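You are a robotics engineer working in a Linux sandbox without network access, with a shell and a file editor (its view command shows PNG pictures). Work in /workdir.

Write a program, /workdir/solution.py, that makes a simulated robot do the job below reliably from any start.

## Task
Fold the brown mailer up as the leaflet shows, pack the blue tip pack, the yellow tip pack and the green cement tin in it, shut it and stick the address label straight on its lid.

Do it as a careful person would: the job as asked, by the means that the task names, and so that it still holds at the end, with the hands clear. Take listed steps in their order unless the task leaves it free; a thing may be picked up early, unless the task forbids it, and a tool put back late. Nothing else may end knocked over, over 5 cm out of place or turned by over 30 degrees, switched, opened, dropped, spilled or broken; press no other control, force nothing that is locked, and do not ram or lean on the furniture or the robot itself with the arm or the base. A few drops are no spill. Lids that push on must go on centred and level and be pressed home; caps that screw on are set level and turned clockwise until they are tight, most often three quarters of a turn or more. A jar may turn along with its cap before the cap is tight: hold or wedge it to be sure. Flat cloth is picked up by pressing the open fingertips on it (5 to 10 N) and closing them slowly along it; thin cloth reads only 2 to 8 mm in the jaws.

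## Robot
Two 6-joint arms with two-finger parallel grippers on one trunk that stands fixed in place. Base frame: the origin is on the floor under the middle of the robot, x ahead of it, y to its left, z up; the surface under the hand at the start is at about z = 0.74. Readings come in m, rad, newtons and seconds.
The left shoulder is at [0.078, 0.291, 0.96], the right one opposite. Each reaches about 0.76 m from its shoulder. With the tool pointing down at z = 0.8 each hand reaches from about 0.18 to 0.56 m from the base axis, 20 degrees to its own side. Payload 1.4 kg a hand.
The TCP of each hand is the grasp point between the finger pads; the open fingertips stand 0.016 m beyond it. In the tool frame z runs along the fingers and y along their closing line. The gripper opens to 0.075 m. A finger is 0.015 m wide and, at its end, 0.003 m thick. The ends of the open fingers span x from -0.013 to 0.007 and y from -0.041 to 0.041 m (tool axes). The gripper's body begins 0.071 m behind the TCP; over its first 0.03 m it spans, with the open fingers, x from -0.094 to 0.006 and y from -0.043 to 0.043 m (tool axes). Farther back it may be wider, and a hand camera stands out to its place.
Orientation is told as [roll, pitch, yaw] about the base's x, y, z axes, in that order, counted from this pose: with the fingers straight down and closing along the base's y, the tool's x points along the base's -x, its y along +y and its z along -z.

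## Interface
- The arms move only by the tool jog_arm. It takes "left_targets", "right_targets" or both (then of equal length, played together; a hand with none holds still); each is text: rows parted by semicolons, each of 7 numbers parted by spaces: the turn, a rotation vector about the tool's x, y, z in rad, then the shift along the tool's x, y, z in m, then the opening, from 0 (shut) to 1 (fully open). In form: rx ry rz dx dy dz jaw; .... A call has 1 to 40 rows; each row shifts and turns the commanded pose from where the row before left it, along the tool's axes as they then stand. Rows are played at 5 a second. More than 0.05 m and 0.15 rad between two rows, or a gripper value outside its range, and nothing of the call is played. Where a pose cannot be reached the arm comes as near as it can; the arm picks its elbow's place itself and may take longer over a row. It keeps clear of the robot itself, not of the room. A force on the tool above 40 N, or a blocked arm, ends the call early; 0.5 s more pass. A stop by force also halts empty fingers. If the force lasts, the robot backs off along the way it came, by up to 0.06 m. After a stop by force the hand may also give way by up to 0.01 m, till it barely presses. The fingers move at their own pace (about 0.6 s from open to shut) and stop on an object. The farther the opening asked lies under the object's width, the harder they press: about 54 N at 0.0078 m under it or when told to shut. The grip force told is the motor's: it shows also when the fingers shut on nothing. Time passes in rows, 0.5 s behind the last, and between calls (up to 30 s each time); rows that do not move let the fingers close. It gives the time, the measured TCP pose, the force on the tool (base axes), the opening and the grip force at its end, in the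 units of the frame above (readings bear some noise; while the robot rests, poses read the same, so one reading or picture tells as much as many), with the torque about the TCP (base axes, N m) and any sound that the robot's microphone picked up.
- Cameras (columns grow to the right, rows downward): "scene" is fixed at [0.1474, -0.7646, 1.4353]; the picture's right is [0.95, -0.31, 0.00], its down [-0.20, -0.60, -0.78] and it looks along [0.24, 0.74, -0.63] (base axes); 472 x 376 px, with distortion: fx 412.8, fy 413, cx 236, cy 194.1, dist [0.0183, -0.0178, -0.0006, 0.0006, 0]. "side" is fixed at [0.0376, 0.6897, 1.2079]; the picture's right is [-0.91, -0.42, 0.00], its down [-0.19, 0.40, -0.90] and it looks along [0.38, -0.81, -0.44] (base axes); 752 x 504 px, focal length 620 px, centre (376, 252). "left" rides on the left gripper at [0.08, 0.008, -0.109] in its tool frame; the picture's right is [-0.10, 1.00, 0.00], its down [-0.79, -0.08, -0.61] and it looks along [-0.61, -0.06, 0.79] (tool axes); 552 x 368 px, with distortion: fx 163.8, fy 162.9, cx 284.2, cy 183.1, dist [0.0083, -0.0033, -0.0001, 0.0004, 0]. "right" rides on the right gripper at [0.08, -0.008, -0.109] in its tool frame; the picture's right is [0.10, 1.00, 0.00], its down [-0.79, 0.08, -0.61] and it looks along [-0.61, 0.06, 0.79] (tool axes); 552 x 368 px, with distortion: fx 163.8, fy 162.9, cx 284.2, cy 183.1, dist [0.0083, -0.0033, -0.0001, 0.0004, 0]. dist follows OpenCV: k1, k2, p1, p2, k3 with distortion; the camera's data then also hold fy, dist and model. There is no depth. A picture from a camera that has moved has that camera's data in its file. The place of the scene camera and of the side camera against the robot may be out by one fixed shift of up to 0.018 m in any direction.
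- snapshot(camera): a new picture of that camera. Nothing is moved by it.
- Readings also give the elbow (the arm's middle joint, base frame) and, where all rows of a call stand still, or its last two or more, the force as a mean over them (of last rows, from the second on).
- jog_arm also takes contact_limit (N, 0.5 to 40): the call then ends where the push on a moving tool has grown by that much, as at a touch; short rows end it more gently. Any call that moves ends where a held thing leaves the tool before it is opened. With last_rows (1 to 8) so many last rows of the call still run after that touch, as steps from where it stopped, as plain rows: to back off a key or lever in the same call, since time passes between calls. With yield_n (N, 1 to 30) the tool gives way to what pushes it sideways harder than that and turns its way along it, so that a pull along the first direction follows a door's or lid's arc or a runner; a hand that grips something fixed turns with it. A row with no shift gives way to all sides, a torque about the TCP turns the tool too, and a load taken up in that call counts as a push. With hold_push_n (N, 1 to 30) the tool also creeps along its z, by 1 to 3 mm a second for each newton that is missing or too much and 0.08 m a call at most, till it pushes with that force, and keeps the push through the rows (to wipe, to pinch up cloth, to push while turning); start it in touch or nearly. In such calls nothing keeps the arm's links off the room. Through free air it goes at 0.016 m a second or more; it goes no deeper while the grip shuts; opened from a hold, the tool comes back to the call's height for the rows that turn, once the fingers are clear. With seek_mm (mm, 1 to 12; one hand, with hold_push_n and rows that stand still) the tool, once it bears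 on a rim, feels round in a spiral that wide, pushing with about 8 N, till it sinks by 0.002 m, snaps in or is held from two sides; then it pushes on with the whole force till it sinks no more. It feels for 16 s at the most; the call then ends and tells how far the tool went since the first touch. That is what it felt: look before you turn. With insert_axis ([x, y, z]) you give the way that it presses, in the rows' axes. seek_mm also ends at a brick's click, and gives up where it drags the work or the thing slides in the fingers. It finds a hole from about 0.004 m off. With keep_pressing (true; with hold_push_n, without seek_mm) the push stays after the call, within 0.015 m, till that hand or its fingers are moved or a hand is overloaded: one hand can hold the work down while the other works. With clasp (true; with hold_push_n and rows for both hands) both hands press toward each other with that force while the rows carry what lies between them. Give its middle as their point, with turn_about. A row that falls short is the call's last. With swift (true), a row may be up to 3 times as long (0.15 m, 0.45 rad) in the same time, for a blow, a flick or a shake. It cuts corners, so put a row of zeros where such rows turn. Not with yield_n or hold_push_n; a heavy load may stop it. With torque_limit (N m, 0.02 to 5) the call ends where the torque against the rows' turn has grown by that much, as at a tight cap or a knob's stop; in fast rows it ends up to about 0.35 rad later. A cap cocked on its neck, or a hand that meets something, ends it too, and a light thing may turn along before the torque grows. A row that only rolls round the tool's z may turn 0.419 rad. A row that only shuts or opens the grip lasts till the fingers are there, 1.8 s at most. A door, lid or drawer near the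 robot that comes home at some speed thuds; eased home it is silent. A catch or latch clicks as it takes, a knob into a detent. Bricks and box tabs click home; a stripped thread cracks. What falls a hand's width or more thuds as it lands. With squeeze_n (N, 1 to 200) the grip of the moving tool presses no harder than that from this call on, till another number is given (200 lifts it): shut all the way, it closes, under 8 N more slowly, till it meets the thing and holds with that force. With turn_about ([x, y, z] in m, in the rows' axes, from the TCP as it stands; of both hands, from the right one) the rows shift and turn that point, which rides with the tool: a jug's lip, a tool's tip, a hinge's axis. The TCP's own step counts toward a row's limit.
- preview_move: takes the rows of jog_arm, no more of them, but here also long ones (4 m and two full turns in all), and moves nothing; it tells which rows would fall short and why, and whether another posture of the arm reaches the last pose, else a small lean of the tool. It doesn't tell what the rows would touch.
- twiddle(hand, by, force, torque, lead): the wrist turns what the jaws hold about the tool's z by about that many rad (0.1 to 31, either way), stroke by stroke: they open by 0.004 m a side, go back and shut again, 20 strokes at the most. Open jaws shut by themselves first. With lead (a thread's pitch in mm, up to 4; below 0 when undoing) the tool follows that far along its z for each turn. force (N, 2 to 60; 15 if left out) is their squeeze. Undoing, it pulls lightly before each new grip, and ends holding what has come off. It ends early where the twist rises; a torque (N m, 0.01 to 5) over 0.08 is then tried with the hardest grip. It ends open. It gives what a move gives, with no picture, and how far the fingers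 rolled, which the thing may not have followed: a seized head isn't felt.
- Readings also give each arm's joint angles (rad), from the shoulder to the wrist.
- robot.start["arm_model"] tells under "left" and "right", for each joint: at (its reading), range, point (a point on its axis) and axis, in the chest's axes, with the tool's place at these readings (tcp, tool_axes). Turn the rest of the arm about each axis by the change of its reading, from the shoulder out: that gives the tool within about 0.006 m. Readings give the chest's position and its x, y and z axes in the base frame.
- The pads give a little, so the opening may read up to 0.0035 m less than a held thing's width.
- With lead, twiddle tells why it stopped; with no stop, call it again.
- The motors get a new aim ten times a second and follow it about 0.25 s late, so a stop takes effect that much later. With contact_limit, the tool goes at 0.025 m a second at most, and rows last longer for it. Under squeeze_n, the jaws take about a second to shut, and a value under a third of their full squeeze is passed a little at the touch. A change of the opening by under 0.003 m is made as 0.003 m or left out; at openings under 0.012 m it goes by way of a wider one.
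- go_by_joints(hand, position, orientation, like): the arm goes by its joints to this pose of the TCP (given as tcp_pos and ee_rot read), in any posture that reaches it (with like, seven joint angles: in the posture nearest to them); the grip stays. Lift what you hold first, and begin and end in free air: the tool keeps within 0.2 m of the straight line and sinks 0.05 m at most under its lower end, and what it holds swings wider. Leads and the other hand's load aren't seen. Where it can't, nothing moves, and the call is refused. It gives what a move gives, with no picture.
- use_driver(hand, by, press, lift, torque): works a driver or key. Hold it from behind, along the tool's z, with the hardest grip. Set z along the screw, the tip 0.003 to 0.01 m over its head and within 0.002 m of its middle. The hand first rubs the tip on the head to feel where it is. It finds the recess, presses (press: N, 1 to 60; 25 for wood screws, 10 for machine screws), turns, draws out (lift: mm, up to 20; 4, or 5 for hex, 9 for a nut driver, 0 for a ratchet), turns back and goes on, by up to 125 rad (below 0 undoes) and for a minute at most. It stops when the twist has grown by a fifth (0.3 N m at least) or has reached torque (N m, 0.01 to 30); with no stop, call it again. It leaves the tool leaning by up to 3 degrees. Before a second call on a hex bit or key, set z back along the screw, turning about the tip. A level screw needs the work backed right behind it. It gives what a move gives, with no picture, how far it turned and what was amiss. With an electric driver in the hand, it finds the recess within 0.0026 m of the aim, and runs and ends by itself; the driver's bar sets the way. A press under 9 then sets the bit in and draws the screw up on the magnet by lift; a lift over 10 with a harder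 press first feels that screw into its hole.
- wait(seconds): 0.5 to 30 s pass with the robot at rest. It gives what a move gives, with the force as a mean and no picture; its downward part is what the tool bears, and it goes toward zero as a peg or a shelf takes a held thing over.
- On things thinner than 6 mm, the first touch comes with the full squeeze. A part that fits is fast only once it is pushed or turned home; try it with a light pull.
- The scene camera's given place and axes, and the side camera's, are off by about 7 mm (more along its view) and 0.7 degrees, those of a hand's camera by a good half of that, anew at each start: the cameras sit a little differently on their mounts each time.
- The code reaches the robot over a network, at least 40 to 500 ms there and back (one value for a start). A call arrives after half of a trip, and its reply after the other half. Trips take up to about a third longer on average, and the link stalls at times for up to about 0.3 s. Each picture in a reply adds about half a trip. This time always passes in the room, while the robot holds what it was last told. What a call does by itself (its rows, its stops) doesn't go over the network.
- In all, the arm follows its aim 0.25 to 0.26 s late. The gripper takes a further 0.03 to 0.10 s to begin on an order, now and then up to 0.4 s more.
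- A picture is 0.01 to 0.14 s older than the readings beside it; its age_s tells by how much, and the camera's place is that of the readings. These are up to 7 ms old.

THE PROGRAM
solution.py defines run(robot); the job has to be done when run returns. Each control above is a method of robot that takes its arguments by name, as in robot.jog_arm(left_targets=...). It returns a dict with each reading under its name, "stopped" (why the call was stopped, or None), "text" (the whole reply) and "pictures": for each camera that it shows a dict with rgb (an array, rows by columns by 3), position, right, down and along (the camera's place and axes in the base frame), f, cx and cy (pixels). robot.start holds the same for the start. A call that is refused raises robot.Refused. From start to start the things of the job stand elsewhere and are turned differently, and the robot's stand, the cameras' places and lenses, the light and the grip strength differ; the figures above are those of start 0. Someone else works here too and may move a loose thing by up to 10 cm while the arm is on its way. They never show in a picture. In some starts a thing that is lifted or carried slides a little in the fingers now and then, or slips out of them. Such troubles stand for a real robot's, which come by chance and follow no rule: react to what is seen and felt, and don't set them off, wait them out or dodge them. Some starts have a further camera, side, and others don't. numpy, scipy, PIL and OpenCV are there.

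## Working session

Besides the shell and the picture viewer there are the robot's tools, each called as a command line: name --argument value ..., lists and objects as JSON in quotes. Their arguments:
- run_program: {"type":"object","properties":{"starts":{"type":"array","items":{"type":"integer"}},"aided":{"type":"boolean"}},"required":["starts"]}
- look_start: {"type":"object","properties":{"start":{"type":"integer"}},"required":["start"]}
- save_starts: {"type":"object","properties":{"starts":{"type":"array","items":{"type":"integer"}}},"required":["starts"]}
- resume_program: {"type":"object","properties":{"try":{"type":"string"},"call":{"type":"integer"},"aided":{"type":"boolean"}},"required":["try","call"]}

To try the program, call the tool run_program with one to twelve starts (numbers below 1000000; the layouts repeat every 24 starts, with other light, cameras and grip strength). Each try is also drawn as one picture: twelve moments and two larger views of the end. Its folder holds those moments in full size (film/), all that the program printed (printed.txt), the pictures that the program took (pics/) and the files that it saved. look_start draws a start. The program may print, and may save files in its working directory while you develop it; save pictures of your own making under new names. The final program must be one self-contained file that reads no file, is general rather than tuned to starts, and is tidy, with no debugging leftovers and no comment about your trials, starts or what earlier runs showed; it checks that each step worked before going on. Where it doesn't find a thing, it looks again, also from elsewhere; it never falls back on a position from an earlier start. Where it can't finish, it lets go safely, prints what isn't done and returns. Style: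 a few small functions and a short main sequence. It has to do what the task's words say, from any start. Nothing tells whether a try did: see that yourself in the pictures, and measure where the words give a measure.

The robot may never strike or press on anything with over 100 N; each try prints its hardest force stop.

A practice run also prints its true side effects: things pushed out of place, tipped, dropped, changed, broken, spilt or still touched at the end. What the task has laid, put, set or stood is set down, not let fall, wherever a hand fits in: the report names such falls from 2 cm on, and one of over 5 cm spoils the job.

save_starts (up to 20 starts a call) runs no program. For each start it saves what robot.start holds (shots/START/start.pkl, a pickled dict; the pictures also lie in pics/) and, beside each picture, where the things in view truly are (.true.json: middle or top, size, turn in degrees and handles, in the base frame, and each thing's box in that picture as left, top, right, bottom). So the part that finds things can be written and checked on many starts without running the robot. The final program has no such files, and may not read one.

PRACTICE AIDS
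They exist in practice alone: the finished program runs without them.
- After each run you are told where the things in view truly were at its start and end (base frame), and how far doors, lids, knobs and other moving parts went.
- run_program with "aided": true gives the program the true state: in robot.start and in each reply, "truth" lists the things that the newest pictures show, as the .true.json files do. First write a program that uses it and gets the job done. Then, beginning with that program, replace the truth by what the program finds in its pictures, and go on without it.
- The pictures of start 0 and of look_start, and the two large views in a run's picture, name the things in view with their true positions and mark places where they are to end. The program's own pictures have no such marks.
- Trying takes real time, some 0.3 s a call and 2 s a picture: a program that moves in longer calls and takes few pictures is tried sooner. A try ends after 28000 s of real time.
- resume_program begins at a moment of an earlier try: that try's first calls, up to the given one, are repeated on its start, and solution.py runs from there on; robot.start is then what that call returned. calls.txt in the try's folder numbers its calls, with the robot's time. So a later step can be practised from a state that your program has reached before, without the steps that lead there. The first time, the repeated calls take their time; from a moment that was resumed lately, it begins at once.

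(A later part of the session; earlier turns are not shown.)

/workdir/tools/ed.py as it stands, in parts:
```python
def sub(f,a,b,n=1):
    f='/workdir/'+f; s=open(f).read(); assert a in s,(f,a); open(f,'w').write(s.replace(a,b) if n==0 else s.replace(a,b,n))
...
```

```bash
cd /workdir && wc -l src/* && ls runs | tail -8
```

```text
    51 src/a_math.py
   138 src/b_arm.py
   102 src/c_box.py
   243 src/d_see.py
   302 src/e_move.py
   200 src/e_watch.py
   218 src/f_hand.py
   195 src/g_place.py
   323 src/h_fold.py
    96 src/i_pack.py
   119 src/j_shut.py
   150 src/k_label.py
    42 src/z_main.py
  2179 total
118_start49
118_start50
118_start51
118_start52
118_start53
119_start52
120_start52
121_start53
```

```bash
cd /workdir && cat mk.sh final.sh st.sh dry.sh && cat tools/sum.py && cat src/z_main.py
```

```text
#!/bin/bash
# mk.sh 'develop args' [extra file]  -> dev solution.py
cd /workdir; cat src/[a-z]_*.py tools/dev.py $2 > solution.py; echo "run=develop($1)" >> solution.py; python3 -m py_compile solution.py
#!/bin/bash
# final-form solution.py: sources without the trace lines
cd /workdir; cat src/[a-z]_*.py | grep -v '^ *self\.trace(' > solution.py; python3 -m py_compile solution.py && grep -c '' solution.py; grep -n 'trace' solution.py; python3 -m pyflakes solution.py 2>/dev/null
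#!/bin/bash
# st.sh run start stage [lines] : log of one stage
awk -v s=$3 '/^==/{on=($2==s)} on' /workdir/runs/$1_start$2/log.txt | head -n ${4:-40} | cut -c1-190
#!/bin/bash
export OMP_NUM_THREADS=1 OPENBLAS_NUM_THREADS=1; cd /workdir; timeout 575 python3 tools/dry.py "$1" ${2:-0} 2>&1 | awk '!s[$0]++' | cut -c1-600 | head -40
import sys,glob,re
for f in sorted(glob.glob(f'/workdir/runs/{sys.argv[1]}_start*/log.txt'),key=lambda f:int(f.split('start')[1].split('/')[0])):
    out=[];st='';q=[]
    for l in open(f):
        w=l.split()
        if w[0]=='==': st=w[1]
        elif w[0] in('FAILED','DONE','GAVE','STOP','REFUSED','astray'): out.append('@'+st+' '+' '.join(w).replace('FAILED ','F').replace('a move was cut short: ','')[:70])
        elif w[0]=='NOTE' and 'click' not in l and 'left the tool' not in l: out.append('@'+st+' N'+' '.join(w[1:])[:110])
        elif w[0]=='look' and float(w[3][1:])<.6: q.append(st)
    print(f.split('/')[-2],'; '.join(out),('| low q at '+','.join(dict.fromkeys(q))) if q else '')


# ---------------------------------------------------------------- the job

def fold_up(bot):
    bot.persist(bot.calibrate)
    bot.persist(bot.survey)
    bot.persist(bot.lay_out)
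    bot.persist(bot.stand_front, 'front', 'right front ear', tries=6)
    for hand in 'right', 'left':
        bot.persist(partial(bot.turn_front_ear, hand), hand + ' front ear')
    for hand in 'left', 'right':
        bot.persist(partial(bot.stand_back_ear, hand), hand + ' back ear')
    for hand in 'right', 'left':
        bot.persist(partial(bot.start_side, hand), hand + ' outer', hand + ' inner')
    bot.persist(partial(bot.lay_out, 8))
    bot.persist(partial(bot.close_side, 'left'), 'back', 'front', *flap('left outer'))
    bot.persist(bot.close_last_side, *flap('right outer'))


def shut(bot):
    bot.persist(bot.bend_right_wing, 'right wing')
    bot.persist(bot.shut_lid, 'lid', 'tuck', 'left wing')


def label(bot):
    bot.persist(bot.present_lid)
    bot.persist(bot.stick_label)
    bot.persist(bot.press_label)
    bot.persist(bot.check_label, tries=2)


def run(robot):
    bot = Labeller(robot)
    job = [('fold the mailer', fold_up), ('pack it', Packer.pack_all), ('shut it', shut), ('label it', label)]
    try:
        while job:
            job[0][1](bot)
            job.pop(0)
    except (Failed, robot.Refused) as trouble:
        print(f'Not done, as {trouble}:', ', '.join(name for name, _ in job))
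    bot.put_back()
```

```bash
cd /workdir && cat src/k_label.py && cat tools/dev.py
```

```text
# ---------------------------------------------------------------- the label

BITE, LIP, LABEL_AT = .012, .03, .02
LAYING = {1: np.array([.41, 0, -92]), -1: np.array([.425, 0, -48])}


def slanting(yaw, pitch, flip):
    """Tool axes with one finger above the other, pointing ahead and down; flip tells the camera's side."""
    return turn(Z, yaw) @ turn(U, -pitch) @ axes(V, U * flip)


def laid(flip, pitch, slope, slip=NONE):
    """The pinch when the label's far edge is in its place on the lid and its body slopes up from there."""
    def rise(a):
        return Z * np.sin(rad(a)) - V * np.cos(rad(a))
    length = SIZES[LABEL][1]
    far = [LABEL_AT, length / 2 - .001 - slope / 8000, LID + .0005]
    return Aim(far + (length - LIP) * rise(slope) + (LIP - BITE) * rise(pitch), slanting(0, pitch, flip) @ turn(V, -slip[2]),
               point=TIP + [slip[0], 0, slip[1]])


def hanging(hand, slip):
    """The corners of the label's lip and body in a hand. It has slipped along the tool's x and z, is spun in the jaws, and droops."""
    R = hand.R @ turn(V, slip[2])
    fold_ = hand.tcp + hand.R @ (TIP + [slip[0], 0, slip[1]]) + R[:, 2] * (LIP - BITE)
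    way = R[:, 2] * np.cos(rad(slip[3])) - R[:, 1] * np.sign(R[2, 1]) * np.sin(rad(slip[3]))
    return np.array([[fold_ + R[:, 0] * side * SIZES[LABEL][0] / 2 + end for side in (-1, 1) for end in (NONE, far)]
                     for far in (-R[:, 2] * LIP, way * (SIZES[LABEL][1] - LIP))])


class Labeller(Shutter):
    def lifting(self, flip, pitch, lift):
        """The lower finger under the label's free end, which it has lifted by an angle."""
        centre, yaw = self.place_of(LABEL)
        R, way = slanting(yaw, pitch, flip), turn(Z, yaw) @ V
        edge = centre - way * (SIZES[LABEL][1] / 2 - LIP + LIP * np.cos(rad(lift))) + Z * LIP * np.sin(rad(lift))
        wide = np.clip((BITE * np.sin(rad(pitch)) + .012) / np.cos(rad(pitch)), .028, OPEN)
        return Aim(edge, R, np.interp(lift, [0, pitch - 12], [wide, .013]), point=TIP - BITE * Z, finger=-np.sign(R[:, 1] @ (Z + way)))

    def below(self, flip, pitch, back=0.):
        aim = self.lifting(flip, pitch, 0)
        return aim.by(-Z * np.interp(pitch, [25, 80], [.008, .003]) - back * np.cos(rad(pitch)) ** .5 * unit(aim.R[:, 2] * [1, 1, 0]))

    def best_lift(self, flips):
        """The side for the camera and the pitch with which the hand gets at the label best."""
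        ways = list(product(flips, range(25, 85, 5)))
        options = [(pitch / 100 + (flip < 0) * .15, [self.below(flip, pitch, .025), self.below(flip, pitch),
                                                     self.lifting(flip, pitch, pitch - 12)]) for flip, pitch in ways]
        best = self.rank('right', options, [{}], [LABEL, 'feeder'])[0]
        self.trace('pair', best, best)
        self.trace('lift', *ways[best.index])
        return ways[best.index]

    def present_lid(self):
        """Turns the mailer so that the hand can lay the label on it the way it has to take it."""
        self.park(*HANDS)
        self.locate(LABEL)
        self.flip = self.best_lift(LAYING)[0]
        self.home = LAYING[self.flip]
        self.settle()

    def take_label(self):
        """Lifts the label's free end with the lower finger, pinches it and peels the label off."""
        self.park(*HANDS)
        self.locate(LABEL)
        way = flip, pitch = self.best_lift([self.flip])
        self.approach('right', self.below(*way, .025).by(Z * .04), look=False)
        self.sight('right', LABEL)
        self.move(right=[self.below(*way, .025), self.below(*way)], step=.01, squeeze=200)
        self.move(right=[self.lifting(*way, a) for a in steps(0, pitch - 12, 3.5)], step=.004)
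        self.trace('snap', 'lifted')
        held = self.aim('right').on(TIP).but(jaw=0)
        self.move(right=[held] * 4, squeeze=20)
        self.trace('snap', 'held')
        self.loads['right'] = Load(self.goal['right'], -1, .003)
        self.move(right=held.by(unit(held.R[:, 2] * [1, 1, 0]) * .024 + Z * .1), step=.008)
        self.trace('snap', 'up')
        self.label_taken([self.view('right')])
        corners = (hanging(held, [0, 0, 0, 14])[1] - held.tcp) @ held.R
        self.arms['right'].load = np.c_[np.linspace(*np.linspace(corners[:2], corners[2:], 4).swapaxes(0, 1), 4).reshape(-1, 3), np.full(16, .004)]

    def label_taken(self, views):
        if self.spot(LABEL, views, .01):
            self.unload('right')
            raise Failed('the label has stayed on the feeder')

    def label_slip(self):
        """Looks how the label hangs in the hand."""
        (R, t), hand, arm = self.pose, self.felt('right').moved(*self.pose), self.arms['right']
        corners = (hanging(hand, [0, 0, 0, 14])[1] - t) @ R
        normal = unit(np.cross(corners[1] - corners[0], corners[2] - corners[0]))
        self.watch('left', corners.mean(0), normal * np.sign(normal[2]))
        load, arm.load = arm.load, arm.load[:0]
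        views, arm.load = [self.view(name) for name in ('left', *self.fixed)], load
        self.label_taken(views)
        seeds = [matched(LABEL, views, partial(hanging, hand), [0, 0, spin, droop], [1, 1, 600, 600], .005)
                 for spin, droop in product((-12, 0, 12), (5, 25))]
        slip = max(seeds, key=lambda found: found[1])[0]
        for width in .0025, .0015:
            slip, score = matched(LABEL, views, partial(hanging, hand), slip, [1, 1, 600, 600], width)
        self.trace('slip', slip * [1e3, 1e3, 1, 1], score)
        return slip

    def stick_label(self):
        """Lays the label on the lid, pins it there with the other hand and draws the fingers off it."""
        if not self.carries('right'):
            self.take_label()
        self.look('left', *self.fixed)
        spots = [(aside * 4, (LABEL_AT - aside, v)) for aside, v in product((0, .015), (.032, .044))]
        pitches, stands = (22, 26, 30, 35, 40, 45), self.stands('left', spots, height=LID)
        pins = [(cost, [aim.but(force=-14 * Z)] * 2 + [aim.by(Z * .07 - U * .12, force=NONE)]) for cost, (aim,) in stands]
        ways = [partial(laid, self.flip, pitch) for pitch in pitches]
        options = [(pitch / 100, [at(0), at(0).by(-V * .04), at(40)]) for pitch, at in zip(pitches, ways)]
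        choice, pin = self.pair(self.rank('right', options, [{}], ['lid', 'front', 'tuck']), self.rank('left', pins, [{}], ['lid'], keep=100))
        self.approach('right', ways[choice](40).by(Z * .03))
        at = partial(ways[choice], slip=self.label_slip())
        self.approach('left', pins[pin][1][2])
        self.unload('right')
        with suppress(Failed):
            self.move(right=[at(a) for a in steps(40, -1, 5)], step=.005)
            self.trace('snap', 'laid')
            self.touch_down('left', pins[pin][1][0], look=False)
            free = at(-1).on(TIP, -np.sign(at(0).R[2, 1])).but(jaw=.012)
            self.move(right=[free, free, free.by(-V * .045)], step=.004)
            self.trace('snap', 'free')
            self.move(right=free.by(-V * .045 + Z * .05))
        self.back_off()

    def press_label(self):
        """Presses the label on, row by row."""
        rows = [Aim([LABEL_AT, v, LID], leaning(25, -25 if self.flip > 0 else -45), .04, -7 * Z, HEEL) for v in np.linspace(.047, -.047, 8)]
        self.approach('left', rows[0].by(Z * .03))
        self.move(left=[aim for row in rows for aim in (row.by(Z * .004, force=NONE), row.but(force=NONE), row, row,
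                                                        row.by(Z * .007, force=NONE))], push=4)
        self.move(left=self.aim('left').by(Z * .04))

    def check_label(self):
        """Looks at the lid from above, and sees that the label is on it and straight."""
        def outline(place):
            return [Block(Z * LID, 0, SIZES[LABEL]).moved(*place).corners() @ R.T + t]
        self.watch('left', np.array([LABEL_AT, 0, LID]), Z)
        self.look('left', *self.fixed)
        views, (R, t), place = [self.view('left')], self.pose, [LABEL_AT, 0, 0]
        for width in .006, .003, .0015:
            place, score = matched(LABEL, views, outline, place, [1, 1, 1000], width)
        self.trace('label', np.round(place * [1e3, 1e3, 1], 1), score)
        if score < 100 or abs(place[2]) > 6:
            raise Failed('the label is not straight on the lid')


import os, pickle, re, time
np.set_printoptions(precision=2,suppress=True,linewidth=200)
def mm(v): return '['+' '.join('%d'%x for x in np.round(np.array(v)*1e3))+']'
def pname(n):
    n=n[13:]
    return {'front wall':'front','back wall':'back'}.get(n) or n.replace(' wall top',' top').replace(' wall','').replace('lid wing','wing').replace('tuck flap','tuck').replace('lid tuck','tuck')
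def angles_of(T):
    A={pname(n):t['now'] for n,t in T.items() if 'now' in t}; m=T.get('brown mailer')
    for n,t in T.items():
        w=pname(n).split()
        if m and len(w)==3 and w[2]=='ear' and w[1] not in A and abs(t['axis'][2])>.3:
            a=np.array(t['axis'])*np.sign(t['axis'][2]); A[w[1]]=deg(np.arctan2(a[2],a@turn(Z,m['yaw'])@V*(1 if w[1]=='back' else -1)))
    return A
def short(n): return ''.join(w[0] for w in n.split()) if ' ' in n else n[:2].upper()
def notes(r): return ' // '.join(l for l in r['text'].split('\n') if l and not l.startswith(('t:','left_','right_','chest','left joints','right joints','stops so far')))
LOG=[None]
def say(*a):
    if LOG[0] is None: LOG[0]=open('log.txt','a',buffering=1)
    print(*a,file=LOG[0])
class Count:
    def __init__(s,r,n): s.r=r; s.n=n; s.start=r.start; s.Refused=r.Refused; s.truth=s.old={}
    def __getattr__(s,name):
        def f(**k):
            s.n+=1
            try: r=getattr(s.r,name)(**k)
            except s.Refused as e: say('  REFUSED',s.n,name,str(e)[:150]); raise
            if name=='go_by_joints': say('  anchor',s.n,k['hand'],mm(np.array(r[k['hand']+'_tcp_pos'])-k['position']),round(r['t']-s.bot.last['t'],1))
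            if name=='snapshot':
                s.truth.update({t['name']:t for t in r.get('truth',[])})
                os.makedirs('views',exist_ok=True); pic=r['pictures'][k['camera']]
                pickle.dump((k['camera'],{**s.bot.last,**r,'pictures':{k['camera']:{**pic,'rgb':cv2.imencode('.png',pic['rgb'])[1]}}},s.bot.dump()),open('views/%03d.pkl'%s.n,'wb'))
            else:
                s.old=s.truth or s.old; s.truth={}
                if notes(r): say('  NOTE',s.n,notes(r)[:160])
            return r
        return f
class Done(Exception): pass
class Dev(Labeller):
    first=last=ck=None; off=np.zeros(3); n_edges=0; shown={}; stage=0; dry=False
    def __init__(s,robot):
        start=robot.start; s.robot=Count(robot,0); s.robot.bot=s; s.skip=0
        if s.ck:
            d=pickle.load(open(s.ck,'rb')); d=d[2] if type(d) is tuple else d; s.robot.start={**start,'arm_model':d['am'],'pictures':dict.fromkeys(d['fixed']),'chest position':d['chest']}
        s.asleep=bool(s.ck); Labeller.__init__(s,s.robot); s.asleep=False; s.am=s.robot.start['arm_model']; s.chest=s.robot.start['chest position']
        if s.ck: s.restore(d); s.skip=s.stage+1; s.stage=0
    def anchor(s,h):
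        if not s.asleep: return Labeller.anchor(s,h)
        s.command[h],s.wanted[h]=s.measured(h),s.joints(h)
    def dump(s):
        d={k:v for k,v in vars(s).items() if k not in('robot','arms','goal','things','last','skip','loads','watching','asleep')}
        return deepcopy(dict(d,goal={h:vars(g) for h,g in s.goal.items()},things={n:tuple(b) for n,b in s.things.items()},load=s.arms['left'].load,n=s.robot.n,rload=s.arms['right'].load,held={h:(vars(l.grip),*l[1:]) for h,l in s.loads.items()}))
    def restore(s,d):
        d=deepcopy(d); s.state[:]=d.pop('state'); s.robot.n=d.pop('n'); s.arms['left'].load=d.pop('load'); s.arms['right'].load=d.pop('rload',np.zeros((0,4))); s.loads={h:Load(Aim(**l[0]),*l[1:]) for h,l in d.pop('held',{}).items()}; s.goal={h:Aim(**g) for h,g in d.pop('goal').items()}; s.things={n:Block(*b) for n,b in d.pop('things').items()}; vars(s).update(d); s.command={h:(*c[:2],s.goal[h].jaw) for h,c in s.command.items()}
    def persist(s,step,*a,**k):
        s.stage+=1
        if s.stage<s.skip: return
        name=getattr(step,'__name__',None) or step.func.__name__+' '+str(step.args[0])
        say('==',s.stage,name,'call',s.robot.n,'t',s.last['t'])
        def logged():
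            try: return step()
            except Failed as e: say('  FAILED',s.robot.n,e); raise
        Labeller.persist(s,logged,*a,**{**k,**({'tries':s.tries} if s.tries else {})})
        if not s.dry: pickle.dump(s.dump(),open('ck%d.pkl'%s.stage,'wb'))
        if s.stage==s.stop: raise Done
    def pack_all(s):
        if s.skip<=14: return Labeller.pack_all(s)
        for u,floor in (.034, CARD), (-.034, CARD), (0, .021):
            waiting=sorted([n for n in ITEMS if n in s.things] or ITEMS,key=lambda n:n in s.things and s.stage+1>=s.skip and (s.best_grip(n) is None,s.things[n].centre[0]))
            s.persist(partial(s.pack,waiting[0],u,floor),tries=5)
    def glance(s,kind):
        if not s.peek or s.fine and s.stage not in s.fine: return ''
        s.robot.truth={}; os.makedirs('peek',exist_ok=True); os.makedirs('views',exist_ok=True)
        for c in s.fixed[::-1][:s.peek]:
            s.robot.n+=1; r=s.robot.r.snapshot(camera=c); p=r['pictures'][c]; s.robot.truth.update({t['name']:t for t in r.get('truth',[])})
            v=View(c,p,s.state[SLOTS[c]]); x,y=v.project(s.pose[1]+Z*.08).astype(int); k=int(.19*v.f/norm(v.position-s.pose[1]))
            cv2.imwrite('peek/%03d_%s.png'%(s.robot.n,kind),cv2.resize(cv2.getRectSubPix(p['rgb'][...,::-1].copy(),(2*k,2*k),(int(x),int(y))),(360,360),interpolation=cv2.INTER_CUBIC))
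        if kind!='step': pickle.dump((None,None,s.dump()),open('views/%03d.pkl'%s.robot.n,'wb'))
        T=s.robot.truth; m=T.get('brown mailer'); A=angles_of(T)
        return '| '+(m and '%s %.0f tilt%g '%(mm(m['centre']),m['yaw'],m['tilt']) or '')+' '.join('%s%.0f'%(short(n),a) for n,a in sorted(A.items()) if n not in s.locked and abs(a)>2.5 and (s.stage not in(12,13) or n[:4]!=('righ' if s.stage==12 else 'left') or 'ear' in n))
    def snap(s,kind,cams=('right',),h='right',thing=LABEL):
        os.makedirs('peek',exist_ok=True); os.makedirs('views',exist_ok=True); T={}
        for c in cams:
            s.robot.n+=1; r=s.robot.r.snapshot(camera=c); p=r['pictures'][c]; T.update({t['name']:t for t in r.get('truth',[])})
            pickle.dump((c,{**s.last,**r,'pictures':{c:{**p,'rgb':cv2.imencode('.png',p['rgb'])[1]}}},s.dump()),open('views/%03d.pkl'%s.robot.n,'wb'))
            v=View(c,p,s.state[SLOTS[c]],*((s.arms[c],s.joints(c)) if c in HANDS else ())); w=s.felt(h).on(TIP).moved(*s.pose).p; x,y=v.project(w).astype(int); k=int(.085*v.f/norm(v.position-w))
            cv2.imwrite('peek/%03d_%s.png'%(s.robot.n,kind),cv2.resize(cv2.getRectSubPix(p['rgb'][...,::-1].copy(),(2*k,2*k),(int(x),int(y))),(360,360),interpolation=cv2.INTER_CUBIC))
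        t=T.get(thing); say('  snap',s.robot.n,kind,s.tell(h),t and '| %s %.0f tilt%s'%(mm(t['centre']),t['yaw'],t.get('tilt')))
    def tell(s,h):
        f=s.felt(h); return '%s %s d%s F%s w%.1f'%(h[0],mm(f.p),mm(f.p-s.aim(h).p),mm(f.force/1e3),s.width(h)*1e3)
    def follow(s,hand,at,marks,*a,**k):
        try: Labeller.follow(s,hand,at,marks,*a,**k)
        finally: say('  follow',round(marks[-1]),s.tell(hand),s.glance('follow'))
    def trace(s,kind,*a):
        T=s.robot.old if kind=='look' and len(a[0])>8 else s.robot.truth
        if kind=='count': s.n_edges=a[0]
        elif kind=='step':
            if s.stage in s.steps: say('   step',round(a[1]),s.tell(a[0]),s.tell(OTHER[a[0]]),s.glance('step'))
        elif kind=='travel':
            if a[2].max()>.7 or a[3][:,3:5].min()<0: say('  travel',a[0][0],'%.1f'%a[2].max(),'qtscogl'[a[2].argmax()],*(mm(x[3:5]) for x in (a[3][0],a[3].min(0),a[3][-1])))
        elif kind=='pair':
            gap=min(gap_between(a[0].true,a[1].true).min(),gap_between(a[0].told,a[1].told).min()) if a[0] is not a[1] else .099
            say('  pair',a[0].index,a[1].index,'%.2f'%a[0].margins[0],mm(a[0].margins[1:]),'%.2f'%a[1].margins[0],mm(a[1].margins[1:]),mm([gap]))
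        elif kind=='look':
            m=T.get('brown mailer'); A=angles_of(T); e=''
            if m:
                d=s.state[POSE]-[*m['centre'][:2],m['yaw']]
                if len(a[0])>8: s.off=d; say('  offsets',*(deg(s.arms[h].error[:6]).round(1) for h in HANDS),d)
                d=d-s.off; e='err%s %.1f'%(mm(d[:2]),d[2])+(' TILT %g'%m['tilt'] if m['tilt'] else '')
            say('  look',s.robot.n,''.join(v.name[0] if v.name!='side' else 'S' for v in a[0][:5]),'q%.2f n%d'%(a[1],s.n_edges),mm(s.state[48:50]),'%.1f'%s.state[50],e,
                ' '.join('%s%.0f'%(short(n),s.angles[n])+('(%.0f)'%A[n] if n in A else '') for n in CREASES if n not in s.locked and (abs(s.angles[n]-s.shown.get(n,0))>2.5 or abs(A.get(n,s.angles[n])-s.angles[n])>3.5 and n[-3:] not in('top','ner'))))
            s.shown={n:s.angles[n] if abs(s.angles[n]-s.shown.get(n,0))>2.5 else s.shown.get(n,0) for n in CREASES}
        elif kind=='found':
            b,t=s.things[a[0]],T.get(a[0]); say('  found',short(a[0]),'%.2f'%s.score,mm(b.centre[:2]),'%.0f'%b.yaw,*(['err',mm((b.centre-t['centre'])[:2]-s.off[:2]),'%.1f'%((b.yaw-t['yaw']-s.off[2]+90)%180-90)] if t else []))
        elif kind=='snap':
            if s.peek: s.snap(a[0],('right',) if a[0] in('lifted','held','up') else s.fixed[-1:])
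        elif kind=='spot': s.score=a[1]
        elif kind=='plan': say('  plan',*('%.3f,%.3f,%.0f'%tuple(p) for p in a[0]),*map(short,a[1]))
        elif isinstance(a[0],str) and a[0] in HANDS: say('  '+kind,s.robot.n,s.tell(a[0]),s.glance(kind))
        else: say('  '+kind,*a)
Dev.stop=0
Dev.tries=Dev.peek=0; Dev.fine=Dev.steps=()
def develop(source=None,stage=0,stop=0,tries=0,peek=0,fine=(),view=0,todo='',steps=()):
    Dev.tries,Dev.peek,Dev.fine,Dev.steps=tries,peek,fine,steps
    def run(robot):
        start=os.getcwd().split('start')[-1]; Dev.stop=stop; Dev.ck=source and f'/workdir/runs/{source}_start{start}/ck{stage}.pkl'
        if view: Dev.ck=f'/workdir/runs/{source}_start{start}/views/{view:03d}.pkl'
        bot=Dev(robot)
        try:
            if todo: bot.attempt=0; bot.stage=bot.skip-1; exec(todo,globals(),{'b':bot}); raise Done
            fold_up(bot); bot.pack_all(); shut(bot); label(bot); bot.back_off(); say('DONE',bot.last['t'])
            for c in bot.fixed: bot.view(c)
        except Done: say('STOP',bot.robot.n)
        except Failed as e: print('FAILED at stage',bot.stage,e); say('GAVE UP')
    return run
```

```bash
cd /workdir && cut -c1-170 runs/121_start53/log.txt | tail -32
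```

```text
== 20 stick_label call 715 t 1040.6
  found al 0.84 [266 -394] -78 err [2 -2] -0.2
  pair 11 11 0.50 [86 4 249 52] 0.50 [86 4 249 52] [99]
  lift -1 80
  found al 0.61 [265 -394] -79 err [1 -2] -0.5
  snap 726 lifted r [163 -420 105] d[0 -1 3] F[0 1 -3] w13.3 | [278 -392 831] -78 tilt0
  snap 728 held r [173 -406 98] d[5 5 6] F[0 0 -4] w0.3 | [285 -392 834] -78 tilt1
  snap 730 up r [180 -391 194] d[-1 0 2] F[0 1 -1] w0.3 | [268 -394 893] -79 tilt82
  look 734 lsS q0.92 n455 [426 1] -47.8 err[2 -1] 0.4 
  pair 4 22 0.40 [4 56 15 107] 0.81 [95 165 6 125] [27]
  look 736 r q0.94 n117 [429 1] -47.6  
  pair 114 0 0.55 [185 125 92 229] 0.67 [88 128 12 182] [42]
  slip [ 1.   -2.25 -0.53 12.12] 2926.869
  look 742 l q0.96 n113 [427 1] -47.8  
  snap 744 laid r [21 -41 89] d[1 0 3] F[0 2 -1] w0.3 | [445 -13 825] -47 tilt3
  snap 748 free r [21 -86 84] d[0 -1 -1] F[0 1 0] w12.2 | [442 -16 815] -47 tilt2
== 21 press_label call 753 t 1105.9
  astray 754 l [24 47 109] d[4 0 3] F[1 1 -1] w40.3 | 
  anchor 756 left [0 0 1] 0.9
  look 761 lsS q0.77 n274 [428 1] -47.6  
== 22 check_label call 764 t 1125.0
  pair 0 0 0.24 [182 197 79 133] 0.50 [234 123 170 154] [164]
  look 768 lsS q0.83 n273 [420 -5] -47.9  
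  label [19.1 -3.4  0.6] 3001.9414
  astray 770 l [31 34 216] d[24 8 0] F[-3 -1 1] w74.9 | 
  anchor 772 left [5 -3 1] 0.9
DONE 1134.9
```

```bash
cd /workdir && cat > /tmp/e.py <<'E'
from ed import *
sub('src/k_label.py',"length / 2 - .001 - slope / 8000","length / 2 + .0025 - slope / 8000")
E
cat tools/ed.py; PYTHONPATH=tools python3 /tmp/e.py && ./mk.sh "peek=1,fine=tuple(range(12,22))"
```

```text
def sub(f,a,b,n=1):
    f='/workdir/'+f; s=open(f).read(); assert a in s,(f,a); open(f,'w').write(s.replace(a,b) if n==0 else s.replace(a,b,n))
def between(f,a,b,new):
    f='/workdir/'+f; s=open(f).read(); i=s.index(a); j=s.index(b,i) if b else len(s); open(f,'w').write(s[:i]+new+s[j:])
```

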